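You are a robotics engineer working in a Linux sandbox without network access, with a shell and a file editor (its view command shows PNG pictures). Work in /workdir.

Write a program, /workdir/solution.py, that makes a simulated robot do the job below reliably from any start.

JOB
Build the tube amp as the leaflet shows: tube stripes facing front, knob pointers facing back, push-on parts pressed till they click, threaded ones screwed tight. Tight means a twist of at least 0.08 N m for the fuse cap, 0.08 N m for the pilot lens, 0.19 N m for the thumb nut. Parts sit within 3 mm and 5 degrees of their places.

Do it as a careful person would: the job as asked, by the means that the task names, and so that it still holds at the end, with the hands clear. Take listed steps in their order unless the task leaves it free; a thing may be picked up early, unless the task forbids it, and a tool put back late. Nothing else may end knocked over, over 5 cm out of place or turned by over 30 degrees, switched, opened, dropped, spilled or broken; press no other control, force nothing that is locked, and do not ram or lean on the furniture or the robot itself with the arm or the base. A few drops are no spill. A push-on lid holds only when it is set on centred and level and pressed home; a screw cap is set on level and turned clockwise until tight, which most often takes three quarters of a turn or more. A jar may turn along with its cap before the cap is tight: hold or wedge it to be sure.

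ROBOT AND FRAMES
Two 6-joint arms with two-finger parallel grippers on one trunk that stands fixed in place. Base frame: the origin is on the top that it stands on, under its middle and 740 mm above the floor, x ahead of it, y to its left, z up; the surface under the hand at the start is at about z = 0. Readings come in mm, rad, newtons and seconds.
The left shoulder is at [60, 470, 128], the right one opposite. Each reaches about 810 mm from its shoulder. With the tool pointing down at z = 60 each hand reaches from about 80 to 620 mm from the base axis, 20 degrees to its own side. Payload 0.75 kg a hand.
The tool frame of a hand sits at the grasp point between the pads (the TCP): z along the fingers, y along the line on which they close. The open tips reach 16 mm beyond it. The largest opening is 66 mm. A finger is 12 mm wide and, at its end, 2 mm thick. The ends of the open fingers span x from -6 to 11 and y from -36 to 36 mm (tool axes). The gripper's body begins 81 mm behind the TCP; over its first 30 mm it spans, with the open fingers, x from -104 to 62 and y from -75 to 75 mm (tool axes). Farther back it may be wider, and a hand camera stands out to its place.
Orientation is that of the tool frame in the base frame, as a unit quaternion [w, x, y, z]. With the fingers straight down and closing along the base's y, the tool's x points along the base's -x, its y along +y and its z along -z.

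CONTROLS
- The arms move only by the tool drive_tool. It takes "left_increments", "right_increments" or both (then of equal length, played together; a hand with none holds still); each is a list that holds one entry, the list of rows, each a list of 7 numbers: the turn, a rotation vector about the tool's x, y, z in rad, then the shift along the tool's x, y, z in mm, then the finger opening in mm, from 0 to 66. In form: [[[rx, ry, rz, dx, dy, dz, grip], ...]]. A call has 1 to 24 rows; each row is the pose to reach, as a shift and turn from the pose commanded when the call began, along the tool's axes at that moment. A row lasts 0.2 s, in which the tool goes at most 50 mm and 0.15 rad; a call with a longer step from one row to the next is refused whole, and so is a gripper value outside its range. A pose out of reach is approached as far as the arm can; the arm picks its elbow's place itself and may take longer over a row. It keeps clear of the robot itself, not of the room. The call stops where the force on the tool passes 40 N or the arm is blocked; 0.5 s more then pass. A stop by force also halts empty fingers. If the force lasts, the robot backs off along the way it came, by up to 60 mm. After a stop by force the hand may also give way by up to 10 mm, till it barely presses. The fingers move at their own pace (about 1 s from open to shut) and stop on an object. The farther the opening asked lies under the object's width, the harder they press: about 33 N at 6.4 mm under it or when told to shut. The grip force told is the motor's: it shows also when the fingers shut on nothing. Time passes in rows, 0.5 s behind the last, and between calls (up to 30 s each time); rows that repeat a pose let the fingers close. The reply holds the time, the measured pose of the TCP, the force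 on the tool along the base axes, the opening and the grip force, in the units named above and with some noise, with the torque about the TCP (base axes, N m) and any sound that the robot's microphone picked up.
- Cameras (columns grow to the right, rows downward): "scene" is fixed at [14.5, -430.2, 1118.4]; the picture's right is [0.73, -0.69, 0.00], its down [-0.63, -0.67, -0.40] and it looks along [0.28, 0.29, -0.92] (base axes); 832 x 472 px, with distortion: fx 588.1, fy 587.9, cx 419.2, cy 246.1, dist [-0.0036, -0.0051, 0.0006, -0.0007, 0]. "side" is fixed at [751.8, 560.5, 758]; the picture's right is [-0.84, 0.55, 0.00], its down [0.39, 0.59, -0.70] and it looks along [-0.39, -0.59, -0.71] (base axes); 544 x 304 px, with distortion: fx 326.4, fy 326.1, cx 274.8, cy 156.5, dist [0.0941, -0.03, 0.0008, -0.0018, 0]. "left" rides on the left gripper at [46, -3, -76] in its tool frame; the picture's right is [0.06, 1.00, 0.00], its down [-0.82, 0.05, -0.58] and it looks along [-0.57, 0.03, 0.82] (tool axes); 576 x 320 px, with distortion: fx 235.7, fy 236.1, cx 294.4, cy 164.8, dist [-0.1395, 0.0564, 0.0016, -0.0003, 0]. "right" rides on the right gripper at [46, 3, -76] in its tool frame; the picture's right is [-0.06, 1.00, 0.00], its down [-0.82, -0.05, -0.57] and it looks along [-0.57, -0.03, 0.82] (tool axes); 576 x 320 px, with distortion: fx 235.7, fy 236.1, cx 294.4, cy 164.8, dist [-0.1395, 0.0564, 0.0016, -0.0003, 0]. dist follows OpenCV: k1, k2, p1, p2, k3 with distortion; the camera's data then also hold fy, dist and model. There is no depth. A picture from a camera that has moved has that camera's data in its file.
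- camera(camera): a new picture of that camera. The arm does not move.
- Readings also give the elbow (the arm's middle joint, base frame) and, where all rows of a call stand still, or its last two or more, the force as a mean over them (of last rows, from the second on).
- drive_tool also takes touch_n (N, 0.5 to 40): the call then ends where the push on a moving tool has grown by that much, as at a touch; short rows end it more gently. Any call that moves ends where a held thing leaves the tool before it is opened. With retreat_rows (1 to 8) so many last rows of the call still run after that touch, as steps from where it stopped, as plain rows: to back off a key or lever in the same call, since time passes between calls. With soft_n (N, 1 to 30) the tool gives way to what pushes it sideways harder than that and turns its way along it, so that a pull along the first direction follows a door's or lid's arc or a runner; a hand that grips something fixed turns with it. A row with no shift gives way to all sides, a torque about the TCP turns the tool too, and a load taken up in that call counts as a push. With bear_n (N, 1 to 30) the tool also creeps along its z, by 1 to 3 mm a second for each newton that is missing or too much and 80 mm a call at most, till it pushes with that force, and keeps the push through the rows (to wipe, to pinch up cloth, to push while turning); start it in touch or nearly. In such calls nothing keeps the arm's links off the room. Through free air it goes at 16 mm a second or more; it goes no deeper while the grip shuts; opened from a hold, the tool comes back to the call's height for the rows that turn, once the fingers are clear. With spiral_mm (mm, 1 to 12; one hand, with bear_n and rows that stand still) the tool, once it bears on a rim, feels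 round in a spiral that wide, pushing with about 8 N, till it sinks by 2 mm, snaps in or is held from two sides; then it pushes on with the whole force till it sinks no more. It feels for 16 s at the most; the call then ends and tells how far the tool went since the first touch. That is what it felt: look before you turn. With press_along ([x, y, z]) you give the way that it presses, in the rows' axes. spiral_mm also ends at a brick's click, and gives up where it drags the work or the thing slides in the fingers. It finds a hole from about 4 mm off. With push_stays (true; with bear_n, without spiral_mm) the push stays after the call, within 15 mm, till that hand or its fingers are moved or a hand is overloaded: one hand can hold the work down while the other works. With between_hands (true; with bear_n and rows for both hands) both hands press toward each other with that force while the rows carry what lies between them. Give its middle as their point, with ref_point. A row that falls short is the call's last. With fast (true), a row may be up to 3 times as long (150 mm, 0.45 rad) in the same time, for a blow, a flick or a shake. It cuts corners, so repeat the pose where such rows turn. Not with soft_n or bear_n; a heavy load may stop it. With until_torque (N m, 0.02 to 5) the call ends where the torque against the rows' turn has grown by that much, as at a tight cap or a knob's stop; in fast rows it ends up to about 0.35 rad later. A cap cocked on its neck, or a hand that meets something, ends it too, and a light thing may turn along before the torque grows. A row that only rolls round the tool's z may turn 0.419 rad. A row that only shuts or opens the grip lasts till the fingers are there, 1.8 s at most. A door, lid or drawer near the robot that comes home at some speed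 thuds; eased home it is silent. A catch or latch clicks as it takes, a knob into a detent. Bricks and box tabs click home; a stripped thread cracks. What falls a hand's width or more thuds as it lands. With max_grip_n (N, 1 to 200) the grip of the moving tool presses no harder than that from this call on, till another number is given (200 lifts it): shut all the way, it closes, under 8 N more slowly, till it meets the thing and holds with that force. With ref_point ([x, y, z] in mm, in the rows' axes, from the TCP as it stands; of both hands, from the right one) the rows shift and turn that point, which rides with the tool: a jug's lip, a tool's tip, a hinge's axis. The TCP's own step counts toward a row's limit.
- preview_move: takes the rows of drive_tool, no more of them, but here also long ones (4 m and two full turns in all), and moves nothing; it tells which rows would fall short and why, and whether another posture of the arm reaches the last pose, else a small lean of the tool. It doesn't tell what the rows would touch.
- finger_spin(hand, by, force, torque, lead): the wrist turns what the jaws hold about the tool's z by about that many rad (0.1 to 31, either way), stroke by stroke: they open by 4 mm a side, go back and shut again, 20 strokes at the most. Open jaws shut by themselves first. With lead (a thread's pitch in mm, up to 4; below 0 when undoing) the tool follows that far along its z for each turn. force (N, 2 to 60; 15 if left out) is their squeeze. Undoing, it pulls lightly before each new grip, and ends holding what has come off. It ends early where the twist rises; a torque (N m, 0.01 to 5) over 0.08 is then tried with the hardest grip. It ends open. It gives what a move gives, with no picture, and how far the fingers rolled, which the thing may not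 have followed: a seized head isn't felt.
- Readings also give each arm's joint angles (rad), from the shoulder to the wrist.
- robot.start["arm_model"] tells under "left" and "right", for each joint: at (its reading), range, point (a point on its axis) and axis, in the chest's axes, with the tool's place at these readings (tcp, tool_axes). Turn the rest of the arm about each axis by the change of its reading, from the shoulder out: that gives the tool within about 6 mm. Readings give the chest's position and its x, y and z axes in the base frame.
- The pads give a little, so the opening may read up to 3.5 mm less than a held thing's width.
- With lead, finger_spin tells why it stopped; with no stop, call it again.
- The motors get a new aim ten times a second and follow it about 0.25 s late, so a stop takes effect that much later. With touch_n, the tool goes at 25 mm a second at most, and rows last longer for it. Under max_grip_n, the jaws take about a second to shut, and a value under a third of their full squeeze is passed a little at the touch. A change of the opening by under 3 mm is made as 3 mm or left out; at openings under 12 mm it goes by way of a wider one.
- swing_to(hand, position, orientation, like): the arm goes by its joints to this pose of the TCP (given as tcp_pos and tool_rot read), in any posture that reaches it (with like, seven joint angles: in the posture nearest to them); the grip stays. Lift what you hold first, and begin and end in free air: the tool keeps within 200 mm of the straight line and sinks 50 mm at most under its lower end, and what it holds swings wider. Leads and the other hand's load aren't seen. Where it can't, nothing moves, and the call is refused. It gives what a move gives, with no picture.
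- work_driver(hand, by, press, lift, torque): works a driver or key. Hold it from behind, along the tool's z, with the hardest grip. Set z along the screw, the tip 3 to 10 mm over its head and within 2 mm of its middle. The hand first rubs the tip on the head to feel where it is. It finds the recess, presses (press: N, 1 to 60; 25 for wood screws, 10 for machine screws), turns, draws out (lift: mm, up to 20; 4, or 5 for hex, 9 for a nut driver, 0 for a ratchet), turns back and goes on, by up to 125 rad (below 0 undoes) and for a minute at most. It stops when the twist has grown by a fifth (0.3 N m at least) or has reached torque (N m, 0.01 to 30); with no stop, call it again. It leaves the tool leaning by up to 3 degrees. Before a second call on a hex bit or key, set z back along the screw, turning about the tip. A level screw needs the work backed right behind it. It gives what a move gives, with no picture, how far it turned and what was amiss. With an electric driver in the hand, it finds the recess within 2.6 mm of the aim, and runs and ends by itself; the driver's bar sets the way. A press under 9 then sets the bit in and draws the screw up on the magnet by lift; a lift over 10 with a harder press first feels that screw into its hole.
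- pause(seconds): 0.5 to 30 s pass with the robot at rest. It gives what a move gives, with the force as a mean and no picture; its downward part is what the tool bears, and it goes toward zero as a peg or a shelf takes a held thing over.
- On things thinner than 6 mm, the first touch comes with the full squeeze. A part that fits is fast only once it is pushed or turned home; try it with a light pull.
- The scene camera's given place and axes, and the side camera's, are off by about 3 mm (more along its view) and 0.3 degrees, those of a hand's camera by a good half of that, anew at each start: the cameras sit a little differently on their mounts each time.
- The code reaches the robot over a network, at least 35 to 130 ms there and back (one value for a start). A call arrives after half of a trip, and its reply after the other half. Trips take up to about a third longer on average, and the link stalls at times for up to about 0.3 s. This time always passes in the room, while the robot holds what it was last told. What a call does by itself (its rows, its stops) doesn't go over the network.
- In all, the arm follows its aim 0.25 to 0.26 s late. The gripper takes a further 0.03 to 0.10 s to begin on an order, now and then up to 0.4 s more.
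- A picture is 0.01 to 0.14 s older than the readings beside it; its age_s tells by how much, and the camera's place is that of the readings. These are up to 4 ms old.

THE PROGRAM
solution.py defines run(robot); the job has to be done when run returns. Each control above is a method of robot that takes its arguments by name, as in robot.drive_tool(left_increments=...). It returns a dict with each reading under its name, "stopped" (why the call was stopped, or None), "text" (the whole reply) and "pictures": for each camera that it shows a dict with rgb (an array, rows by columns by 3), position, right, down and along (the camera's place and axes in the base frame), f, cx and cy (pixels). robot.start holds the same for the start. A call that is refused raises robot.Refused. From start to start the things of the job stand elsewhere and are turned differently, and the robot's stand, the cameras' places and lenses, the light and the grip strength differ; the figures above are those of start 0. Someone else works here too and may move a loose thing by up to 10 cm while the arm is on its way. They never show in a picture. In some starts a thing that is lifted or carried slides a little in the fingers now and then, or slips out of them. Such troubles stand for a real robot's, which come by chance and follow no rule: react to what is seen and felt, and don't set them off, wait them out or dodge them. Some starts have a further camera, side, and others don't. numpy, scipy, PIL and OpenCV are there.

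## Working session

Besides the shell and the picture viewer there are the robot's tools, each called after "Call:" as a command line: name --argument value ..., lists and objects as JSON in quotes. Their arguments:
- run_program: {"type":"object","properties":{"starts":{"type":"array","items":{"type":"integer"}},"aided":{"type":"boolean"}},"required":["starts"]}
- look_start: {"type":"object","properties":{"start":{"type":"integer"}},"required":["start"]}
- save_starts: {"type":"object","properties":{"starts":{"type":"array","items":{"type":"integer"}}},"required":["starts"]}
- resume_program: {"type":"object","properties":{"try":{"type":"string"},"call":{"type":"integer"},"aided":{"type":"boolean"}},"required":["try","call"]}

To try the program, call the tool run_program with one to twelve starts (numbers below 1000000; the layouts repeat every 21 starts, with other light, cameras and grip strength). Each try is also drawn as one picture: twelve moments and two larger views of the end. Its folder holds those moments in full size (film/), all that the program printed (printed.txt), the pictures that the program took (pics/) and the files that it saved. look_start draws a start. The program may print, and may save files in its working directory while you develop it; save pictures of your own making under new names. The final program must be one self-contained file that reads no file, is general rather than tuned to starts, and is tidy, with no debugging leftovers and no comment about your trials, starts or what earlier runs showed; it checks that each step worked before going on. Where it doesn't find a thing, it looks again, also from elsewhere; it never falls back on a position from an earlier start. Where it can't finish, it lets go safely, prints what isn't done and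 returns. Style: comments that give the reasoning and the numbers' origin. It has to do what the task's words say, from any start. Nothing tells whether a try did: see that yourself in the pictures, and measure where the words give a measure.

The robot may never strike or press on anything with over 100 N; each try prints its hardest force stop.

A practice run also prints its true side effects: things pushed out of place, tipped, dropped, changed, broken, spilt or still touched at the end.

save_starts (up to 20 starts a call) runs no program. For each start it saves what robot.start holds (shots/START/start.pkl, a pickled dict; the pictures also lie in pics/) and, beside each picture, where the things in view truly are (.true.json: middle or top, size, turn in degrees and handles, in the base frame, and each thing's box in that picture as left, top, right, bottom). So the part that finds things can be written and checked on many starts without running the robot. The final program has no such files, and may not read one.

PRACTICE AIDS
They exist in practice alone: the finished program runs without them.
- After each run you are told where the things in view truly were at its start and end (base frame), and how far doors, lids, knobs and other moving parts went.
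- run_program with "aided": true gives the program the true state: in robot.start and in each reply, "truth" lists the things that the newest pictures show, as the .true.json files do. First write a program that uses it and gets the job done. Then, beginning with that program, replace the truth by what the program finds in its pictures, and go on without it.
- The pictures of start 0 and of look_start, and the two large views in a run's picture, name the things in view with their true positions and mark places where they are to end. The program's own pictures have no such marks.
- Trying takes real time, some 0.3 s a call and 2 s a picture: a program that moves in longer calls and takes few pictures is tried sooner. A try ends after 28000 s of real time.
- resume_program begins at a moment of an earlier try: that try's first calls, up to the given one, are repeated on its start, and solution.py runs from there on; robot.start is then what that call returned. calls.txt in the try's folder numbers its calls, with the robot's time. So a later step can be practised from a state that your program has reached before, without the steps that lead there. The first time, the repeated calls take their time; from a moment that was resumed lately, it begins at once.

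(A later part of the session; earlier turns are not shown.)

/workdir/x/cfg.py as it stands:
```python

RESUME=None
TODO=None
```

```bash
cd /workdir && ls && cat go.sh && cat build.py && wc -l src/*.py
```

```text
ba.py
ba2.py
body.py
build.py
cal.pkl
cal2.pkl
cam0.py
chassis_p.pkl
core.py
cv.py
dv.py
ed.py
em.py
fake.py
go.sh
iv.py
kin0.py
lib0.py
lv.py
old
pics
poses.pkl
pr.sh
runs
sheet.py
shots
show.py
sm.sh
solution.py
src
start0
sv.py
sv2.py
sva.py
t1.py
t10.py
t100.py
t101.py
t102.py
t103.py
t104.py
t105.py
t11.py
t12.py
t13.py
t14.py
t15.py
t16.py
t17.py
t18.py
t19.py
t2.py
t20.py
t21.py
t22.py
t23.py
t24.py
t25.py
t26.py
t27.py
t28.py
t29.py
t3.py
t30.py
t31.py
t32.py
t33.py
t34.py
t35.py
t36.py
t37.py
t38.py
t39.py
t4.py
t40.py
t41.py
t42.py
t43.py
t44.py
t45.py
t46.py
t47.py
t48.py
t49.py
t5.py
t50.py
t51.py
t52.py
t53.py
t54.py
t55.py
t56.py
t57.py
t58.py
t59.py
t6.py
t60.py
t61.py
t62.py
t63.py
t64.py
t65.py
t66.py
t67.py
t68.py
t69.py
t7.py
t70.py
t71.py
t72.py
t73.py
t74.py
t75.py
t76.py
t77.py
t78.py
t79.py
t8.py
t80.py
t81.py
t82.py
t83.py
t84.py
t85.py
t86.py
t87.py
t88.py
t89.py
t9.py
t90.py
t91.py
t92.py
t93.py
t94.py
t95.py
t96.py
t97.py
t98.py
t99.py
tb.py
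tr.sh
tt.py
v
x
#!/bin/bash
# go.sh "RESUME" "TODO" [extra]
printf "\nRESUME=$1\nTODO=$2\n" > x/cfg.py; python3 build.py x/dev.py x/cfg.py x/r.py $3
import sys,glob,re
def core():
    return ''.join(open(f).read() for f in sorted(glob.glob('/workdir/src/*.py')))
if __name__=='__main__':
    s=core()
    open('/workdir/core.py','w').write(s)
    for extra in sys.argv[1:]: s+='\n'+open(extra).read()
    open('/workdir/solution.py','w').write(s.rstrip()+'\n')
    compile(s,'solution.py','exec'); print(len(s.splitlines()),'lines')
   171 src/a_geometry.py
    91 src/b_body.py
   250 src/c_view.py
   193 src/d_shapes.py
   186 src/e_arm.py
   334 src/e_things.py
   430 src/f_cell.py
   231 src/g_plan.py
   221 src/h_hands.py
   209 src/i_job.py
  2316 total
```

```bash
cd /workdir && python3 build.py && time python3 fake.py 119 2>&1 | tail -30
```

```text
2316 lines
119
   82s calls 769 rows 5882 pics 176
real	1m23.864s
user	1m22.591s
sys	0m0.541s
```

```bash
cd /workdir && cat src/h_hands.py src/i_job.py
```

```text
# ------------------------------------------------------------------------------------------------
# Handling the parts
# ------------------------------------------------------------------------------------------------

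# Twists in N m. A running thread takes under 0.05. Once the part meets its seat the twist grows by 0.8 a radian,
# and the fingers slip from about 0.3 on, which makes the hand wander and shove the chassis.
SEATED_TWIST, TIGHT_TWIST = 0.11, 0.21
LEAD = 0.17  # mm that a thread advances per radian


class Fitter:
    def __init__(self, robot):
        self.cell = Cell(robot)
        self.planner = Planner(self.cell)

    def move_to(self, arm, tool, **options):
        stopped = arm.glide(tool, **options)
        if stopped:
            raise Trouble(f"the {arm.side} arm was stopped: {stopped}")

    def sight(self, part, view, degrees, mm, frame=None):
        """Corrects the part's pose as this hand's camera sees it, within these bounds. One picture leaves much
        open, so wider bounds are taken only where they fit clearly better. Says whether the part shows."""
        before, fits = (part.frame, part.doubt), []
        # The guard looks much the same one stripe further on.
        for slid, wider, handicap in [(0, 1, 0), (0, 5, 0.15)] + [(-GUARD_PITCH, 1, 0.05), (GUARD_PITCH, 1, 0.05)] * (not part.kind.round):
            part.frame, part.doubt = before[0] @ shift(slid), before[1]
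            part.loosen(wider * np.array(degrees), wider * np.array(mm), frame)
            share = part.refine(view, self.cell.things([part]), VIEW_ERROR)
            if share and share >= 0.5:
                fits.append((share - handicap, part.frame, part.doubt))
        part.frame, part.doubt = max(fits, key=lambda found: found[0])[1:] if fits else before
        return bool(fits)

    def grip(self, part, move):
        """Goes over the part, looks at it once more, comes straight down and shuts the fingers on it."""
        cell, arm, kind = self.cell, move.arm, part.kind
        cell.park(cell.other(arm))
        arm.opening, tool = kind.opening, part.frame @ move.grasp
        cell.travel(arm, arm.joints_for(shift(z=rise_for(kind, part.frame, tool)) @ tool))
        if not self.sight(part, cell.look(arm), 1, (1.5, 1.5, 0.5)):
            raise Trouble(f"the {kind.name} does not show under the hand")
        part.straighten()
        tool = part.frame @ move.grasp
        self.move_to(arm, shift(z=HOVER / 2 + rise_for(kind, part.frame, tool) - HOVER) @ tool)
        self.move_to(arm, tool, step=8, rest=1)
        arm.settle(tool, across=1.5, upright=1.5)
        before = arm.tool
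        arm.set_fingers(0)
        if not -4.5 < arm.width - kind.width < 4:  # the pads give by up to 3.5 mm
            self.open_and_rise(arm, part)
            raise Trouble(f"the fingers missed the {kind.name}")
        # The fingers centre the part between them and turn it square to their faces.
        hold = inv((before + arm.tool) / 2) @ part.frame
        hold = aligned(pose(place_of(hold), rotation(rotation_vector(hold[:3, :3]))), axis_of(hold) * [1, 0, 1])
        middle = apply(hold, [place_of(move.grasp @ shift(PAD, 0, 8)) * [not kind.round, 0, 1]])[0]
        arm.part, part.hold = part, shift(y=-middle[1]) @ hold
        part.frame, part.doubt = arm.tool @ part.hold, np.zeros((6, 6))
        part.loosen((0.3, 1, 0.3), (0.5, 0.3, 0.5), arm.tool @ shift(PAD, 0, 8))
        part.loosen((0, 0, 0.4), 0, part.frame)

    def open_and_rise(self, arm, part):
        if arm.part:
            part.move(arm.tool @ part.hold)
        if part.seat:  # it can't be below home: a hard press has made the fingers slide down it
            part.move(shift(z=max(place_of(part.seat.frame - part.frame)[2], 0)) @ part.frame)
        arm.set_fingers(max(part.kind.opening, arm.width + 8))
        arm.part = part.hold = None
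        self.move_to(arm, shift(z=max(rise_for(part.kind, part.frame, arm.tool), 0)) @ arm.tool, step=10, rest=1)

    def check_hold(self, arm, stand):
        """Looks at the held part and at what is under it. The part may have slid or swung, but only along the pads."""
        part = arm.part
        if arm.width < part.kind.width - 8:
            raise Trouble(f"the {part.kind.name} has slipped out of the fingers")
        view = self.cell.look(arm)
        if isinstance(part.shape, Marked):  # a round part also rolls as it slides
            part.loosen((0, 0, 2.5), 0, part.frame)
        self.sight(part, view, (0.2, 0.7, 0.2), (0.4, 0.2, 0.4), arm.tool @ shift(PAD, 0, 8))
        part.hold = inv(arm.tool) @ part.frame
        if stand in self.cell.boards:  # a board shifts a little whenever something is taken off it
            stand.doubt = stand.doubt + spread((0, 0, 0.5), (1.5, 1.5, 0))
            stand.refine(view, self.cell.things([stand]), VIEW_ERROR)

    def pick(self, part, move):
        """Takes the part and lifts it out of what it stands in."""
        self.grip(part, move)
        stood_in = [seat for seat in self.cell.sockets(part.kind) if seat.holds(part.frame)]
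        part.seat, part.origin = None, stood_in[0] if stood_in else Seat(part.kind, None, part.frame)
        self.move_to(move.arm, shift(z=max(part.origin.depth, 6) + HOVER) @ move.arm.tool, step=6)

    def lift_clear(self, arm):
        """Lifts the held part straight out of whatever it may be in."""
        part, heights = arm.part, np.arange(0, 80, 4)
        centres = apply(shift(z=heights) @ part.frame, part.kind.spheres[:, :3])
        height = heights[np.minimum(clearance([TABLE] + self.cell.things([part]), centres, part.kind.spheres[:, 3]), HOVER / 2).argmax()]
        if height:
            self.move_to(arm, shift(z=height) @ arm.tool, step=6)

    def push_free(self, part):
        """Slides a part that lies too close to other things to be taken."""
        arm, tool, push = self.planner.plan_push(part)
        self.cell.park(self.cell.other(arm))
        arm.opening = 0.0
        self.cell.travel(arm, arm.joints_for(shift(z=60) @ tool))
        self.move_to(arm, tool, step=8, rest=1)
        arm.settle(tool, across=2, upright=2)
        self.move_to(arm, pose(push) @ tool, step=3, rest=1)
        part.move(pose(push - PUSH_GAP * unit(push)) @ part.frame)
        self.move_to(arm, pose(push - 5 * unit(push)) @ tool, step=3)
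        self.move_to(arm, shift(z=60) @ arm.tool, rest=1)
        arm.set_fingers(part.kind.opening)  # shut, they would hide the part from the camera

    def set_in(self, part, move):
        """Carries the part over its seat, aims by the camera and lowers it in."""
        cell, arm, seat = self.cell, move.arm, move.seat

        def tool(height):
            """The tool's pose for the part to be this high above home."""
            return shift(z=height) @ seat.frame @ move.spin @ inv(part.hold)

        def offset():
            return place_of(arm.tool @ part.hold - seat.frame)

        def creep(rim, level):
            """Comes down in short steps, each aimed anew, for a long one ends up to 3 mm aside if the rim holds the part
            back. Ends below the level, or where the part lags by more than a sticking joint would make it."""
            lag = 0
            for _ in range(12):
                before = offset()[2]
                step = np.clip((before - rim) / 2.5, 2, 6)
                self.move_to(arm, tool(before - step), step=2, rest=1)
                lag = max(lag + offset()[2] - (before - step), 0) * (offset()[2] < rim + 2.5)
                if offset()[2] < level or lag > 2.5 or arm.bearing > SOLID:
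                    return

        def sink(level, radius):
            """Feels round for the hole if the part is above the level, unless the hand has strayed so far that aiming
            anew is better. Says whether it got below."""
            if offset()[2] > level and norm(offset()[:2]) < radius + 0.8:
                arm.feel_for_hole(radius)
            return offset()[2] < level and norm(offset()[:2]) < 5  # farther off, it has only slipped down beside the hole

        def lower(radius):
            """Goes past each rim and on to the bottom. Says whether the part got there."""
            for rim in seat.rims:
                self.move_to(arm, tool(rim + 8), step=3, rest=1)
                self.check_hold(arm, seat.stand)
                inside = max(rim - 3.5, seat.play + 1.5)  # the chamfers let it sink by up to 2.6 mm beside the hole
                creep(rim, inside)
                if not sink(inside, radius):
                    return False
            if offset()[2] > seat.play + 1:
                self.move_to(arm, tool(seat.play), step=3, rest=1)
            arm.follow([arm.joints_for(tool(min(offset()[2], seat.play) - 1))], rest=2, force=6, point=place_of(part.hold), pace=5)
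            return sink(min(inside, seat.play + 3), radius + 1)

        def levered():
            return cell.ear.clicks < 0 and seat in cell.seats

        cell.travel(arm, arm.joints_for(tool(seat.depth + HOVER)))
        self.check_hold(arm, seat.stand)
        if not seat.depth:
            # If the part has swung in the fingers the hand may come down first. The part then falls the last few mm.
            if not arm.glide(tool(4), step=6) and arm.bearing < SOLID:
                arm.glide(tool(-1.5), step=2, rest=1)
            return
        for radius in (1.5, 2, 3, 3):  # the least first: a shield has 2 mm of room round its tube, and then levers it out
            if levered():
                raise Trouble(f"the {part.kind.name} has levered another part out")
            if lower(radius) and not levered():
                return
            arm.relax()
            self.move_to(arm, shift(z=seat.depth + HOVER - offset()[2]) @ arm.tool, step=4, rest=1)
            # The rim may have pushed it up between the fingers, or swung it.
            part.move(arm.tool @ part.hold)
            part.loosen((0, 0, 1), (0, 0, 2), part.frame)
            part.loosen((0.3, 3, 0.3), (1, 0.3, 1), arm.tool @ shift(PAD, 0, 8))
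            self.check_hold(arm, seat.stand)
        raise Trouble(f"the {part.kind.name} does not go into its place")

    def press(self, arm, tool, point):
        """Pushes straight down, harder and harder, till something is heard to snap or to pop."""
        ear, joints = self.cell.ear, arm.joints_for(tool)
        clicks = ear.clicks
        for force in (16, 23, 30, 38, 48):
            arm.follow([joints], rest=3, force=force, point=point, pace=5 if force < 32 else 40)
            if ear.clicks != clicks or place_of(arm.tool - tool)[2] < -5:
                break
        arm.relax()

    def press_on_top(self, part):
        """Presses with the finger tips, which bear more than a grip on a smooth part does. Gives the arm."""
        opening = part.kind.width - 12  # the tips then straddle a dome and the hole in a shield
        arm, tool, point = self.planner.plan_press(part, opening)
        self.cell.park(self.cell.other(arm))
        arm.opening = opening
        self.cell.travel(arm, arm.joints_for(shift(z=2 * HOVER) @ tool))
        self.move_to(arm, shift(z=6) @ tool, step=6, rest=1)
        arm.settle(shift(z=6) @ tool, point)
        self.move_to(arm, tool, step=2)
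        self.press(arm, tool, point)
        self.move_to(arm, shift(z=HOVER) @ arm.tool, step=6)
        arm.set_fingers(part.kind.opening)
        return arm

    def stroke(self, arm, part, angle, twist, step=0.12):
        """Turns the held part clockwise about its seat's axis, as far as the arm can. Says whether the twist stopped it."""
        axis = pose(place_of(part.seat.frame))
        angles = np.linspace(0, angle, int(abs(angle) / step) + 2)[1:]
        path = arm.joints_for(axis @ shift(z=-LEAD * angles) @ turn(Z, -angles) @ inv(axis) @ arm.tool)
        smooth = np.abs(np.diff(np.vstack([arm.joints, path]), axis=0)).max(1) < 0.5  # no joint jumps from one end of its range to the other
        path = path[np.cumprod(smooth & (joint_slack(path) > -0.06)) > 0]
        stopped = len(path) and arm.follow(path, rest=2, force=4, point=place_of(part.hold), until_torque=twist)
        if stopped and "torque" not in stopped:
            raise Trouble(f"the {arm.side} arm was stopped: {stopped}")
        if not stopped:
            arm.relax()
        return bool(stopped)


# ------------------------------------------------------------------------------------------------
# The job
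# ------------------------------------------------------------------------------------------------

TRIES = 12  # for each step


class Job(Fitter):
    def __init__(self, robot):
        super().__init__(robot)
        self.seats = self.cell.seats

    def loose_part(self, seat):
        """The part that stands loose in the seat, or else the one of its kind that is easiest to take."""
        loose = [part for part in self.cell.parts if part.kind is seat.kind and part.seat in (None, seat)]
        if not loose:
            raise Trouble(f"no {seat.kind.name} is to be seen")
        return min(loose, key=lambda part: (not seat.holds(part.frame), self.planner.ease(part, part.frame)))

    def confirm(self, part):
        if not self.cell.inspect(part):
            raise Trouble(f"a {part.kind.name} is not where it seemed to be")

    def plan_with_care(self, part, seat):
        """Plans a move, and anew as long as the hand would come near other parts that haven't been looked at closely."""
        hand = hand_spheres(part.kind.opening)
        while True:
            move = self.planner.plan(part, seat)
            centres = apply(part.frame @ move.grasp, hand[:, :3])
            near = [other for other in self.cell.parts
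                    if not other.checked and not other.seat and clearance(other.solids(), centres, hand[:, 3]) < 15]
            if not near:
                return move
            for other in near:
                self.confirm(other)

    def bring(self, seat):
        """Brings a part to the seat, by way of other places if need be, and holds it there. Gives the last move."""
        part = self.loose_part(seat)
        for _ in range(6):
            self.confirm(part)
            if self.planner.ease(part, part.frame) > 5.5:  # no grasp at all, or only such as have failed
                self.push_free(part)
                continue
            move = self.plan_with_care(part, seat)
            self.pick(part, move)
            self.set_in(part, move)
            if move.seat is seat:
                seat.part, part.seat = part, seat
                return move
            self.open_and_rise(move.arm, part)
            part.loosen(4, 3)
        raise Trouble(f"the {part.kind.name} does not come to its place")

    def check_seated(self, seat, arm):
        """Looks at the part that the hand has just let go of. Gives how high it is above home, or None if it doesn't show."""
        part = seat.part
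        self.cell.slid()
        view, offset = self.cell.look(arm), inv(seat.frame) @ part.frame
        part.frame = seat.frame @ shift(z=np.clip(offset[2, 3], 0, seat.play)) @ turn(Z, yaw_of(offset))
        part.doubt = np.zeros((6, 6))
        if not self.sight(part, view, (0.5, 0.5, 3), (0.4, 0.4, 1.5), part.frame):
            return None
        return place_of(part.frame - seat.frame)[2]

    def push_on(self, seat):
        move, ear = self.bring(seat), self.cell.ear
        arm, part = move.arm, seat.part
        # The guard only lies on its posts; all else clicks, some parts already while they are set in.
        if seat.play and not ear.clicks:
            self.press(arm, seat.frame @ move.spin @ inv(part.hold), place_of(part.hold))
        if ear.clicks < 0:
            part.seat = None
            raise Trouble(f"the {part.kind.name} has levered another part out")
        self.open_and_rise(arm, part)
        height = self.check_seated(seat, arm)
        if seat.play and not ear.clicks and height is not None:
            height = self.check_seated(seat, self.press_on_top(part))
        if ear.clicks < 1 and (seat.play or height is None or height > 2.5):
            raise Trouble(f"the {part.kind.name} has not gone home")
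        # Nothing sets a part straight in its socket, nor does it turn once it has clicked: it must come out again.
        if part.kind.marked and abs(self.cell.read_mark(part) or 0) > rad(3.2):  # of the 5 allowed; the reading may be off by 1.8
            raise Trouble(f"the {part.kind.name} faces the wrong way")

    def screw_in(self, seat):
        if not seat.filled:
            move = self.bring(seat)
            self.stroke(move.arm, seat.part, move.stroke, TIGHT_TWIST)  # till the thread has caught, the part would lean when let go
            self.open_and_rise(move.arm, seat.part)
        part = seat.part
        for _ in range(45):  # a nut takes 38 rad, and far from the arm a stroke is short
            offset = inv(seat.frame) @ part.frame
            part.frame = seat.frame @ shift(z=np.clip(offset[2, 3], 0, seat.play)) @ turn(Z, yaw_of(offset))
            move = self.planner.plan_stroke(part)
            self.grip(part, move)
            seated = self.stroke(move.arm, part, move.stroke, SEATED_TWIST)
            # A stop takes the load off, so that a second, slow twist starts from nothing and proves the tightness.
            tight = seated and self.stroke(move.arm, part, 0.6, TIGHT_TWIST, 0.04)
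            self.open_and_rise(move.arm, part)
            self.cell.slid()
            if tight:
                height = self.check_seated(seat, move.arm)
                if height is None or height < 2.5:
                    return
                # Tight while still high: the thread is crossed.
                self.grip(part, move)
                self.stroke(move.arm, part, -1.5, 1)
                self.open_and_rise(move.arm, part)
        raise Trouble(f"the {part.kind.name} does not get tight")

    def fill(self, seat):
        (self.screw_in if seat.torque else self.push_on)(seat)
        seat.part.frame, seat.fast = seat.frame, True

    def empty_hands(self):
        """Sets down what a hand holds, unless it stands in its seat or is gone."""
        for arm in self.cell.arms:
            part = arm.part
            if part:
                arm.relax()
                part.move(arm.tool @ part.hold)
            if part and arm.width < part.kind.width - 8:
                arm.part = part.hold = None
                self.cell.lose(part)
            elif part:
                if not part.seat:
                    self.lift_clear(arm)
                    self.set_in(part, self.planner.plan_aside(arm))
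                self.open_and_rise(arm, part)

    def press_again(self, near):
        """A pop without a snap means that a push-on part near this seat is loose. Presses the nearest ones till one clicks."""
        ear, pushed = self.cell.ear, [seat for seat in self.seats[::-1] if seat.fast and seat.play and not seat.torque]
        suspects = sorted(pushed, key=lambda seat: norm(place_of(seat.frame - near.frame)[:2]))[:3]
        for seat in 2 * suspects:
            if ear.clicks < 0:
                with suppress(Trouble):
                    self.press_on_top(seat.part)
        if suspects and ear.clicks < 0:
            suspects[0].fast = False
        ear.clicks = max(ear.clicks, 0)

    def recover(self, seat):
        """After a trouble: frees the hands and makes sure of where things are."""
        cell = self.cell
        self.planner.snags += [arm.tool for arm in cell.arms]
        self.empty_hands()
        cell.follow_stands()
        for part in cell.parts:
            part.checked = False
        part = seat.part
        if seat.filled:
            part.seat = None
            if cell.inspect(part) and seat.torque and seat.holds(part.frame) and axis_of(part.frame)[2] > np.cos(rad(8)):
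                part.seat = seat  # its thread has caught
        # What stands loose in the seat may cover the part that has popped out. The next try takes it away.
        if not any(part.kind is seat.kind and not part.seat and seat.holds(part.frame) for part in cell.parts):
            self.press_again(seat)
        for kind in KINDS.values():
            if cell.missing(kind) and (kind is seat.kind or kind in cell.last_seen):
                cell.look_for(kind)

    def persist(self, step, remedy):
        """Tries a step, with the remedy before each further try. Says whether it worked."""
        for attempt in range(TRIES):
            try:
                if attempt:
                    remedy()
                step()
                return True
            except (Trouble, self.cell.robot.Refused) as trouble:
                print(f"Trouble: {trouble}.")
        return False

    def build(self):
        if not self.persist(self.cell.get_to_know, self.empty_hands):
            raise Trouble("the things are not found")
        for seat in self.seats:
            self.cell.ear.clicks, self.planner.snags = 0, []
            # A part that is in its seat, though not proved fast, doesn't stand in the way of the next steps.
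            if not self.persist(lambda: self.fill(seat), lambda: self.recover(seat)) and not seat.filled:
                raise Trouble(f"the {seat.kind.name} can't be fitted")
            self.empty_hands()
            self.press_again(seat)

    def withdraw(self):
        """Lets go and takes the arms away, as far as that can be done."""
        try:
            self.empty_hands()
        except (Trouble, self.cell.robot.Refused):
            for arm in self.cell.arms:
                if arm.part:
                    arm.glide(shift(z=-60) @ arm.tool, step=4, touch_n=8)
                    self.open_and_rise(arm, arm.part)
        for arm in self.cell.arms:
            self.cell.park(arm)


def run(robot):
    job = Job(robot)
    for stage in (job.build, job.withdraw):
        try:
            stage()
        except (Trouble, robot.Refused) as trouble:
            print(f"Stopped: {trouble}.")
    left = [seat.kind.name for seat in job.seats if not seat.fast]
    print("Not done: " + ", ".join(left) if left else "The amp is built.")
```

```bash
cd /workdir && cat src/g_plan.py; cat x/r.py; cat x/dev.py
```

```text
# ------------------------------------------------------------------------------------------------
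# Choosing arm and grasp, and a place to set a part down on where no one grasp will do
# ------------------------------------------------------------------------------------------------

HOVER = 14.0  # how far a part or the finger tips stay above what they are to meet, till a picture has been taken
PUSH_GAP = 3.0  # how far behind a part the tips come down to push it


@dataclass
class Move:
    cost: float
    arm: Arm
    grasp: np.ndarray  # the tool's pose in the part's frame
    seat: Seat
    spin: np.ndarray  # the part's pose in the seat's frame
    stroke: float = 0.0  # how far the hand can then turn it clockwise


def rise_for(kind, frame, tools):
    """How far the open hand must go up for its tips to clear a part in this pose."""
    top = (apply(frame, kind.spheres[:, :3])[:, 2] + kind.spheres[:, 3]).max()
    return top + HOVER - (place_of(tools) + TIP * axis_of(tools))[..., 2]


def strokes(costs):
    """For each grasp: through how many spins the hand can turn on clockwise."""
    free, steps = np.isfinite(costs), 0
    for step in range(1, costs.shape[-1]):
        free = free & np.isfinite(np.roll(costs, step, -1))
        steps = steps + free
    return steps


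def links(first, second):
    """The cost of one grasp in two poses, by the part's spin in the second: spins x arms x grips x grasp's spins."""
    return np.array([first + np.roll(second, -spin, -1) for spin in range(first.shape[-1])])


def levelling(frame):
    """The spin about its axis from which grasps are tabled for a part in this pose, so that some close level."""
    return turn(Z, np.arctan2(-frame[2, 1], -frame[2, 0]) * (abs(frame[2, 2]) < 0.98))


class Planner:
    def __init__(self, cell):
        self.cell = cell
        self.snags = []  # the tool's poses where the present step has gone wrong before

    def shyness(self, tools):
        """A cost for being placed and turned like one of the snags, so that the next try is another one."""
        twists = [twist_between(snag, tools) / [0.6, 0.6, 0.6, 25, 25, 100] for snag in self.snags]
        return sum(1.5 * np.exp(-(twist ** 2).sum(-1)) for twist in twists)

    def costs(self, part, frame, depth=0.0, wanted=True, grasps=None):
        """What each grasp of the part in this pose costs, by arm, grip and spin. The cost is infinite where an arm
        can't come straight down to it. It grows with the hand's tilt, near things and joint limits, for
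        a stretched arm, whose height is hard to set, and where a neighbour hides the part from the camera."""
        cell, kind = self.cell, part.kind
        grasps = kind.grasps if grasps is None else grasps
        tools = frame @ grasps
        tilt, slant = angle_between(axis_of(tools), -Z), np.abs(tools[..., 2, 1])
        costs, solids = np.full((2, *tilt.shape), np.inf), cell.furniture + cell.things([part])
        for arm, cost, chosen in zip(cell.arms, costs, np.broadcast_to(wanted & (tilt < rad(68)) & (slant < 0.55), costs.shape)):
            heights = np.array([0, 0.3, 1])[:, None] * np.maximum(rise_for(kind, frame, tools[chosen]), depth + HOVER)
            joints = arm.joints_for(shift(z=heights) @ tools[chosen])
            slack, gap = joint_slack(joints).min(0), np.zeros(chosen.sum())
            free = (slack > 0) & (np.ptp(joints, axis=0).max(-1) < 1)
            for stage in joints[::-1]:
                gap[free] = cell.gaps(arm, stage[free], kind.opening, solids)
                free &= gap > 1
            cost[chosen] = np.where(free, 0.5 * (tilt[chosen] / rad(45)) ** 2 + (slant[chosen] / 0.35) ** 2
                                    + np.maximum(1 - gap / 6, 0) ** 2 + np.maximum(1 - slack / 0.2, 0) ** 2
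                                    + np.maximum(2.1 - 2 * joints[0, :, 2], 0) ** 2, np.inf)
        if not depth:
            core = apply(frame, [kind.core * Z])[0]
            eyes = place_of(shift(z=rise_for(kind, frame, tools)) @ tools @ cell.arms[0].mount)
            costs += 2 * np.any([solid.hides(eyes, core) for solid in solids if solid.half.min() > 5 and solid.distance(core) > 0], 0)
        off_middle = 0 if kind.round else np.abs(grasps[..., 0, 3]) / 150  # the guard would hang askew
        return costs + off_middle + self.shyness(tools)

    def ease(self, part, frame):
        """The cost of the best grasp of the part in this pose."""
        return self.costs(part, frame @ levelling(frame)).min()

    def seat_costs(self, part, seat, frame):
        """The costs in a socket count double, and a thread wants long strokes. Also gives those, in rad."""
        costs = 2 * self.costs(part, frame, seat.depth * (part.seat is None))
        # A camera that looks along a long part's axis sees neither its lower end nor how it leans.
        sights = apply(part.kind.grasps, [place_of(self.cell.arms[0].mount)])[..., 0, :]
        costs += (part.kind.height > 30) * 1.5 * np.maximum(1 - np.hypot(sights[..., 0], sights[..., 1]) / 60, 0)
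        turns = strokes(costs) * 2 * np.pi / part.kind.spins
        return costs + (seat.torque > 0) * 2.5 / (turns + 0.3), turns

    def best(self, part, costs, seat, spins, turns=None):
        """The cheapest move among the links with these spins."""
        kind, costs = part.kind, costs[spins]
        costs = costs + self.cell.random.uniform(0, 0.05, costs.shape)  # so that a second try differs from the first
        spin, arm, grip, around = np.unravel_index(costs.argmin(), costs.shape)
        stroke = 0 if turns is None else turns[arm, grip, (around + spins[spin]) % kind.spins]
        return Move(costs.min(), self.cell.arms[arm], kind.grasps[grip, around], seat, kind.spun(spins[spin]), stroke)

    def stopovers(self, part, pitch):
        """Free places for setting the part down with its axis at this angle from the vertical."""
        cell, kind, others = self.cell, part.kind, self.cell.obstacles([part])
        rings = [] if pitch else [ring for ring in cell.rings(kind) if kind.fits_among(cell.loose_solids([part]), ring.frame, 1)]
        if not pitch and kind.sections[0][2] < 0.3 * kind.core:  # it doesn't stand safely on its stem
            return rings
        places = cell.places(FIELD_X, FIELD_Y)
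        reach = np.ones((int(kind.size / 2) + 3,) * 2)
        flat = cv2.erode(places[..., 2], reach) == cv2.dilate(places[..., 2], reach)
        places = places[::4, ::4][(flat & (places[..., 2] < PLATE))[::4, ::4]]
        room = np.min([solid.distance(places + 15 * Z) for solid in others], 0)
        out = np.array([norm(places - arm.shoulder, axis=1) for arm in cell.arms])
        merits = np.where((room > kind.size * np.sin(pitch) + 30) & (out.min(0) > 250), np.minimum(room, 90) - out.max(0) / 10, -np.inf)
        frames, yaws = [], np.arange(0, 360, 60 if np.sin(pitch) > 0.1 else 360)
        while np.isfinite(merits).any() and len(frames) < max(6 * len(yaws), 10):
            place = places[merits.argmax()]
            merits[norm(places - place, axis=1) < 80] = -np.inf
            rests = turn(Z, rad(yaws + 30 * (len(frames) % 12 == 6))) @ turn(Y, pitch)
            frames += list(pose(place + kind.rest_height(pitch) * Z) @ rests @ shift(z=-kind.core))
        return rings + [Seat(kind, None, frame) for frame in frames]

    def plan(self, part, seat):
        """The next move: to the seat if a good grasp fits both ends, else to where the part can be taken anew."""
        kind, spins, level = part.kind, np.arange(part.kind.spins), levelling(part.frame)
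        here = self.costs(part, part.frame @ level)
        there, turns = self.seat_costs(part, seat, seat.frame @ level)
        move = self.best(part, links(here, there), seat, spins[:1] if kind.marked else spins, turns)
        move.cost = move.cost if part.oriented else np.inf

        wanted = np.isfinite(here + np.zeros_like(there)).any(-1, keepdims=True) | np.isfinite(there).any(-1, keepdims=True)
        # Upright is best. What is upside down and hemmed in may first have to go to a freer place as it is.
        upright = np.full(here.shape, np.inf)
        for pitch, enough in ((0, 3), (np.pi / 2, 8), (angle_between(axis_of(part.frame), Z), 99)):
            for stop in self.stopovers(part, pitch) if move.cost > enough else ():
                between = self.costs(part, stop.frame, stop.depth, wanted)
                onward = links(there, between).min((1, 2, 3))
                if not part.oriented:  # the mark must come round to the other side
                    onward = 4 + (stop.frame @ kind.spun(spins))[:, :3, 1] @ (part.frame @ level)[:3, 1] + 6 * pitch
                # Where two moves won't do either, the part should get upright, or to where it can be set upright.
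                upright = upright if pitch else np.minimum(upright, between)
                detour = 20 + 3 * pitch + min(links(upright, between).min(), 5) / 2 + self.cell.random.uniform(0, 0.5)
                onward = np.minimum(onward if kind.marked else np.full(kind.spins, onward.min()), detour)
                way = self.best(part, links(here, between) + 1.5 + onward[:, None, None, None], stop, spins)
                move = min(move, way, key=lambda option: option.cost)
        if np.isinf(move.cost):
            raise Trouble(f"no way is found to bring the {kind.name} to its place")
        move.grasp, move.spin = level @ move.grasp, (level if move.seat is seat else np.eye(4)) @ move.spin @ inv(level)
        return move

    def plan_aside(self, arm):
        """The move that sets the held part down as it is now held: best where it came from, unless that is a seat of the chassis."""
        part, moves = arm.part, []
        spins = part.kind.spun(np.arange(part.kind.spins))
        stops = [(50 * (part.origin in self.cell.seats), part.origin)]
        stops += [(1 + pitch, stop) for pitch in (0, np.pi / 2) for stop in self.stopovers(part, pitch)]
        for handicap, stop in stops:
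            costs = self.costs(part, stop.frame, stop.depth, grasps=spins[None] @ inv(part.hold))[self.cell.arms.index(arm), 0]
            moves.append(Move(handicap + costs.min(), arm, inv(part.hold), stop, spins[costs.argmin()]))
        return min(moves, key=lambda move: move.cost)

    def plan_stroke(self, part):
        """The grasp from which a threaded part can best be turned on."""
        costs, turns = self.seat_costs(part, part.seat, part.frame)
        move = self.best(part, costs[None], part.seat, [0], turns)
        if np.isinf(move.cost):
            raise Trouble(f"no arm can turn the {part.kind.name}")
        return move

    def plan_press(self, part, opening):
        """The pose in which the finger tips best stand on top of a seated part. Gives arm, pose and the point of touch."""
        cell, leans = self.cell, rad(np.arange(-60, 61, 10))
        points = np.array([(PAD - 6 * np.sign(lean), 0, TIP) for lean in leans])  # a leaning tip stands on its lower edge
        tools = (part.seat.frame @ shift(z=part.kind.height) @ turn(Z, rad(np.arange(0, 360, 15)))[:, None]
                 @ turn(Y, leans) @ HAND_DOWN @ pose(-points))
        options = []
        for arm in cell.arms:
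            joints = arm.joints_for(shift(z=[0, 2 * HOVER])[:, None, None] @ tools)
            slack = joint_slack(joints).min(0)
            for at in zip(*np.nonzero(slack > 0)):
                gap = cell.gaps(arm, joints[0][at], opening, cell.furniture + cell.things([part]))
                cost = 2 * leans[at[1]] ** 2 + max(1 - gap / 8, 0) ** 2 + max(1 - slack[at] / 0.3, 0) ** 2 + self.shyness(tools[at])
                options += [(cost, arm, tools[at], points[at[1]])] * bool(gap > 1)
        if not options:
            raise Trouble(f"no arm can press on the {part.kind.name}")
        return min(options, key=lambda option: option[0])[1:]

    def pushes(self, part, floor):
        """Ways and lengths by which the part can slide to where it is easier to take, the best first."""
        kind, (x, y, z) = part.kind, axis_of(part.frame)
        others = self.cell.obstacles([part]) + [board.solids()[0] for board in self.cell.boards if floor < BOARD_TOP]
        lengths, options = np.arange(0, 91, 5), []
        for step in range(8):
            way = turn(Z, np.arctan2(y, x) + step * np.pi / 4)[:3, 0]
            gaps = clearance(others, apply(pose(np.outer(lengths, way)) @ part.frame, kind.spheres[:, :3]), kind.spheres[:, 3])
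            level = self.cell.floors(part.core + np.outer(lengths + 5, way))[:, 2] == floor  # it must not fall off a board
            rolls = abs(z) < 0.2 and step % 4 > 0  # pushed from the side, what lies flat may roll anywhere
            for length in lengths[np.cumprod(level & (gaps > min(gaps[0], 1) - 1.5)) > 0][3::3]:
                ease = max(self.ease(part, pose(slid * way) @ part.frame) for slid in (length - 4, length + 2))
                # Where no push promises a grasp, any one at least makes the part lie differently.
                options.append((min(ease, self.cell.random.uniform(20, 25)) + length / 100 + 3 * rolls, way, length))
        return [option[1:] for option in sorted(options, key=lambda option: option[0])]

    def plan_push(self, part):
        """A push with the shut finger tips that frees a wedged part. Gives the arm, the tool's first pose and the shift."""
        cell, arm, fingers = self.cell, self.cell.nearest_arm(part.core), hand_spheres(0)[:2 * len(FINGER_SPHERES)]
        x, y, floor = cell.floors(part.core[None])[0]
        solids, backs = cell.furniture + cell.things([part]), np.arange(8, part.kind.size + 40, 1.5)
        for way, length in self.pushes(part, floor)[:20]:
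            # The hand's spin, its lean about x and y, its offset to the side and its lift are drawn at random, then round the best ones.
            draws, push = cell.random.normal(0, [2, 0.4, 0.4, 2, 8], (1200, 5)), (length + PUSH_GAP) * way
            for _ in range(4):
                # The lower the tips the better, but between a round part and a wall there is room only higher up.
                lifts = np.minimum(np.abs(draws[:, 4]), max(min(part.core[2] - floor, 16), 3))
                hands = (pose(np.outer(draws[:, 3], np.cross(Z, way)) + np.outer(lifts, Z), rotation(draws[:, 1:4] * [1, 1, 0]))
                         @ turn(Z, draws[:, 0]))
                tools = pose((x, y, floor + 6) - np.outer(backs, way))[:, None] @ hands @ HAND_DOWN @ shift(-PAD, 0, -TIP)
                back = (clearance(part.solids(), apply(tools, fingers[:, :3]), fingers[:, 3]) > PUSH_GAP).argmax(0)
                tools = tools[back, np.arange(len(draws))]
                joints = arm.joints_for(pose([0 * Z, push / 2, push, 20 * Z, 60 * Z, push + 60 * Z])[:, None] @ tools)
                free = (joint_slack(joints).min(0) > 0.05) & (np.ptp(joints, axis=0).max(-1) < 1) & (back > 0)
                gap = np.full(len(draws), -99.0)
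                gap[free] = cell.gaps(arm, joints[:, free], 0, solids).min(0)
                costs = (backs[back] / 10 + ((draws[:, 1:] / [1, 1, 6, 12]) ** 2).sum(1) + 6 * np.maximum(1 - gap / 6, 0) ** 2
                         + self.shyness(tools))
                draws = np.repeat(draws[np.argsort(costs)[:15]], 25, 0) + cell.random.normal(0, [0.15, 0.05, 0.05, 1, 1.5], (375, 5))
            if gap[costs.argmin()] > 1:
                return arm, tools[costs.argmin()], push
        raise Trouble(f"the fingers find no room at the {part.kind.name}")
_fill=Job.fill
def _f(j,s):
    i=j.seats.index(s);trace('SEAT',i,s.kind.name)
    try: _fill(j,s)
    except Trouble as e: trace('FILL TROUBLE',e);raise
    DONE.append(f"{i}@{DEV['robot'].n}");snap(j)
Job.fill=_f;DONE=[]
_print=print
def print(*a,**k):
    if k: return _print(*a,**k)
    _print(f"[{DEV['robot'].n}]",*[str(x)[:150] for x in a]);trace('PRINT',*a)
wrap_method(Job,'check_seated',lambda j,r,s,a:f"{r and round(r,1)} {where(s.part,s)} {truth_of(s.part)}")
wrap_method(Cell,'find_parts',lambda c,r,*a:'missing '+str([k.name for k in KINDS.values() if c.missing(k)])+' '+' '.join(describe(p) for p in r if len(r)<4 or p.kind.count==1))
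def run(robot):
    j=begin(robot,RESUME);c=j.cell;t0=time.process_time();w0=time.time()
    try:
        if not RESUME: j.persist(c.get_to_know,j.empty_hands);snap(j);DONE.append(f"known@{DEV['robot'].n}")
        for i in TODO or range(19):
            s=j.seats[i];c.ear.clicks=0;j.planner.snags=[]
            if not s.fast and not j.persist(lambda:j.fill(s),lambda:j.recover(s)) and not s.filled: raise Trouble('seat %d'%i)
            j.empty_hands()
    except Trouble as e: print('GAVE UP',e)
    except Exception as e: _print('CRASH',repr(e),[(f.name,f.lineno) for f in traceback.extract_tb(e.__traceback__)][-4:])
    try: j.withdraw()
    except Exception as e: _print('withdraw',repr(e))
    dump();_print(DONE[-1:],len(DONE),f'cpu {time.process_time()-t0:.0f} wall {time.time()-w0:.0f}');trace('DONE',*DONE)


# ---- development wrapper: logs pictures, calls and state
import pickle,time,sys,os,json,traceback,builtins
np.set_printoptions(precision=1,suppress=True,linewidth=220)
LOG=[];MOT=[];SNAP=[];TR=open('trace.txt','w') if __name__!='core' else sys.stdout;DEV={}
TNAMES={'tube shield':'shield','filter capacitor':'capacitor','power tube':'power tube','rectifier tube':'rectifier','small tube':'small tube','amp knob':'knob','tube guard':'guard'}
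def trace(*a): print(f"[{DEV['robot'].n}]",*a,file=TR,flush=True)
def things(r):
    t=r.get('truth');return t if isinstance(t,list) or t is None else t['things']
def extra(r):
    L=[l for l in r['text'].split('\n') if not l.startswith(('left_','right_','time','chest','truth','stops so')) and 'joints allow' not in l]
    return ' | '.join(l[:300].split('; the commanded')[0] for l in L if l.strip())
def stack(): return '>'.join(f.name for f in traceback.extract_stack() if f.filename==stack.__code__.co_filename and f.name not in('stack','call','run','wrapped','drive','follow','glide','<lambda>','run0','<module>','logged_look'))
class Logged:
    def __init__(s,robot): s.r=robot;s.start=robot.start;s.n=0;s.last=robot.start;s.truth=things(robot.start);DEV['robot']=s
    def __getattr__(s,name):
        f=getattr(s.r,name)
        if name=='Refused': return f
        def call(**kw):
            r=f(**kw);s.n+=1;s.truth=things(r) or s.truth
            if name!='camera':
                s.last=r;h='left' if 'left_increments' in kw else 'right';o={k:(np.round(v,2).tolist() if isinstance(v,list) else v) for k,v in kw.items() if 'increments' not in k}
                a=DEV['cell'].arms[h=='right'] if 'cell' in DEV else None;rows=kw.get(h+'_increments',[[]])[0]
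                q=r[h+'_tool_rot'];MOT.append(dict(n=s.n,h=h,rows=rows,o=o,name=name,r={k:r[k] for k in r if k.startswith(h) or k in('stopped','time')},tag=stack(),text=extra(r)))
                q=r[h+'_tool_rot'];R=Rotation.from_quat([*q[1:],q[0]]).as_matrix();T=a.tool_at(solve_joints(a.shoulder,pose(r[h+'_tcp_pos'],R))) if a else np.eye(4)
                if a and a.__dict__.get('errors') is not None and DEV['cell'].chassis.frame is not None: T=inv(DEV['cell'].chassis.frame)@T
                trace('   ',h[0],'>'.join(stack().split('>')[-2:]),len(rows),o or '',f"t{r['time']:.0f} p{place_of(T)} w{r[h+'_width']} F{np.array(r[h+'_ft_force'])} Tz{np.dot(r[h+'_wrist_torque'],R[:,2]):.2f}/{r[h+'_wrist_torque'][2]:.2f}",extra(r))
            return r
        return call
def state(c):
    j=DEV.get('job');S=j.seats if j else []
    return dict(call=DEV['robot'].n,arms=[{k:np.copy(getattr(a,k)) for k in('errors','doubt','friction','opening','command')} for a in c.arms],
      stands=[(s.frame,s.doubt) for s in(c.chassis,*c.boards,c.leaflet)],unseen=bool(c.unseen),mistakes=[(k.name,p) for k,p in c.mistakes],fast=[s.fast for s in S],
      parts=[dict(kind=p.kind.name,frame=p.frame,doubt=p.doubt.copy(),hold=p.hold,seat=S.index(p.seat) if p.seat else None,marked=isinstance(p.shape,Marked),sure=p.sure) for p in c.parts])
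def restore(j,st):
    c=j.cell
    for a,d in zip(c.arms,st['arms']):
        for k in('errors','doubt','friction','opening'): v=d[k];setattr(a,k,v if v.ndim else float(v))
        a.command=a.joints+a.friction-SAG
    for s,(f,d) in zip((c.chassis,*c.boards,c.leaflet),st['stands']): s.frame,s.doubt=f,d
    c.parts=[];c.unseen=[]
    for s,f in zip(j.seats,st.get('fast',[])): s.fast=f
    for d in st['parts']:
        p=Part(KINDS[d['kind']],d['frame']);p.doubt=d['doubt'];p.sure=d.get('sure',d['seat'] is not None);c.parts.append(p)
        if d['marked']: p.shape=Marked(p.kind.shape)
        if d['seat'] is not None: p.seat=j.seats[d['seat']];p.seat.part=p
    c.mistakes=[(KINDS[k],p) for k,p in st.get('mistakes',[])]
def begin(robot,resume=None):
    """resume=(try folder, call): the state saved at that call"""
    robot=Logged(robot)
    if resume:
        now=robot.start;robot.start=pickle.load(open(f"/workdir/shots/{int(resume[0].split('start')[1])%21}/start.pkl",'rb'))
        d=pickle.load(open(f'/workdir/runs/{resume[0]}/log.pkl','rb'));pics={k:dict(p,rgb=robot.start['pictures'][k]['rgb']) for k,p in d['start']['pictures'].items() if k!='side'};robot.start=dict(robot.start,**d['start']);robot.start['pictures']=pics;robot.n=resume[1]
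    j=Job(robot)
    if resume:
        r=robot.pause(seconds=0.5)
        for a in j.cell.arms: a.note(r)
        restore(j,[s for s in d['log']+d['snap'] if s['call']==resume[1]][-1]);SNAP.extend(s for s in d['snap'] if s['call']<=resume[1])
    return j
def snap(j): SNAP.append(state(j.cell));dump()
_jinit=Job.__init__
def _j(j,robot): _jinit(j,robot);DEV['job']=j
Job.__init__=_j
def where(p,s):
    f=inv(s.frame)@p.frame;return f"rel{place_of(f)} tilt{np.degrees(angle_between(axis_of(f),Z)):.1f} yaw{np.degrees(yaw_of(f)):.0f}"
def wrap_method(cls,name,after):
    f=getattr(cls,name)
    def wrapped(self,*a,**k):
        try: r=f(self,*a,**k)
        except Trouble as e: trace(name.upper(),'TROUBLE',e);raise
        try: trace(name.upper(),after(self,r,*a,**k))
        except Exception as e: trace('devbug',repr(e))
        return r
    setattr(cls,name,wrapped)
def tilt_of(T): return round(np.degrees(angle_between(axis_of(T),-Z)))
wrap_method(Cell,'inspect',lambda c,r,p:f"{'' if r else 'TROUBLE the '}{describe(p)} {truth_of(p)}")
wrap_method(Cell,'examine',lambda c,r,p,v:f"{p.kind.name} v{len(v)} {[round(100*x) for x in r]}")
wrap_method(Planner,'plan',lambda s,m,p,seat:f"{p.kind.name} {m.arm.side} cost {m.cost:.1f} tilt {tilt_of(p.frame@m.grasp)}/{tilt_of(m.seat.frame@m.spin@m.grasp)} at {apply(m.grasp,[[PAD,0,7.5]])[0]} to {'seat' if m.seat is seat else place_of(m.seat.frame)} stroke {m.stroke:.1f}")
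wrap_method(Planner,'plan_stroke',lambda s,m,p:f"{m.arm.side} cost {m.cost:.1f} tilt {tilt_of(m.grasp)} stroke {m.stroke:.1f}")
wrap_method(Fitter,'sight',lambda s,r,p,v,*a:f"{r} {getattr(p,'share',0) or 0:.2f} moved {getattr(p,'moved',0)} {where(p,p.seat) if p.seat else ''} {truth_of(p)}")
_refine=Thing.refine
def _r(t,*a,**k):
    f=t.frame;t.share=_refine(t,*a,**k);d=twist_between(f,t.frame);t.moved=np.r_[np.degrees(d[:3]),d[3:]];return t.share
Thing.refine=_r
_look=Cell.look
def logged_look(c,arm):
    v=_look(c,arm);LOG.append(dict(state(c),side=arm.side,frame=v.frame,vdoubt=v.doubt,joints=v.joints,tracked=v.tracked,width=arm.width,tool=arm.tool,tag=stack(),truth=DEV['robot'].truth))
    trace('  look',arm.side[0],'tracked' if v.tracked else '');return v
Cell.look=logged_look
_init=Cell.__init__
def _i(c,robot): _init(c,robot);DEV['cell']=c
Cell.__init__=_i
def truth_of(p,frame=None):
    c=DEV['cell'];T=DEV['robot'].truth
    if not T: return ''
    DEV['tc']=tc=([t for t in T if t['name']=='amp chassis'] or [DEV.get('tc')])[0]
    if tc is None: return ''
    g=c.chassis.frame@inv(shift(*tc['centre'][:2])@turn(Z,rad(tc['yaw']))@shift(0,1));f=inv(g)@(p.frame if frame is None else frame)
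    mid=apply(f,[[0,0,p.kind.height/2]])[0];ts=sorted([t for t in T if TNAMES.get(t['name'])==p.kind.name],key=lambda t:norm(mid-t['centre']))
    if not ts or norm(mid-ts[0]['centre'])>60: return ''
    t=ts[0];return f"TRUE-est {t['centre']-mid} tilt {t['tilt']}/{np.degrees(angle_between(axis_of(f),Z)):.0f}"+(f" yaw {np.degrees(wrap(rad(t['yaw'])-yaw_of(f))):.0f}" if p.kind.marked or not p.kind.round else '')
def describe(p): return f"{p.kind.name}@{p.core.round()} ax{(axis_of(p.frame)*100).round()}"
def dump(): pickle.dump(dict(log=LOG,mot=MOT,snap=SNAP,start={k:x if k!='pictures' else {n:{a:b for a,b in p.items() if a!='rgb'} for n,p in x.items()} for k,x in DEV['robot'].start.items()}),open('log.pkl','wb'))
def held(arm):
    p=arm.part;f=arm.tool@p.hold;return f
def rel(f,s): f=inv(s.frame)@f;return f"rel{place_of(f)} tilt{np.degrees(angle_between(axis_of(f),Z)):.1f} yaw{np.degrees(yaw_of(f)):.0f}"
wrap_method(Fitter,'set_in',lambda s,r,p,m:rel(held(m.arm),m.seat))
wrap_method(Fitter,'press',lambda s,r,a,*k:f"{r} "+(rel(held(a),a.part.seat) if a.part else ''))
wrap_method(Fitter,'stroke',lambda s,r,a,p,*k:f"{r} "+rel(held(a),p.seat))
wrap_method(Planner,'plan_push',lambda s,r,p:f"{describe(p)} {r[0].side} tilt {tilt_of(r[1])} at {place_of(r[1])} push {r[2]}")
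wrap_method(Planner,'plan_press',lambda s,r,p,o:f"{r[0].side} tilt {tilt_of(r[1])}")
wrap_method(Cell,'read_mark',lambda c,r,p:f"{r if r is None else round(np.degrees(r),1)} {where(p,p.seat)} {truth_of(p)}")
wrap_method(Part,'match',lambda p,r,v,s:f"v{len(v)} {r[0]:.2f} {r[1]:.2f}"+(' '+where(p,p.seat) if p.seat else ''))
```

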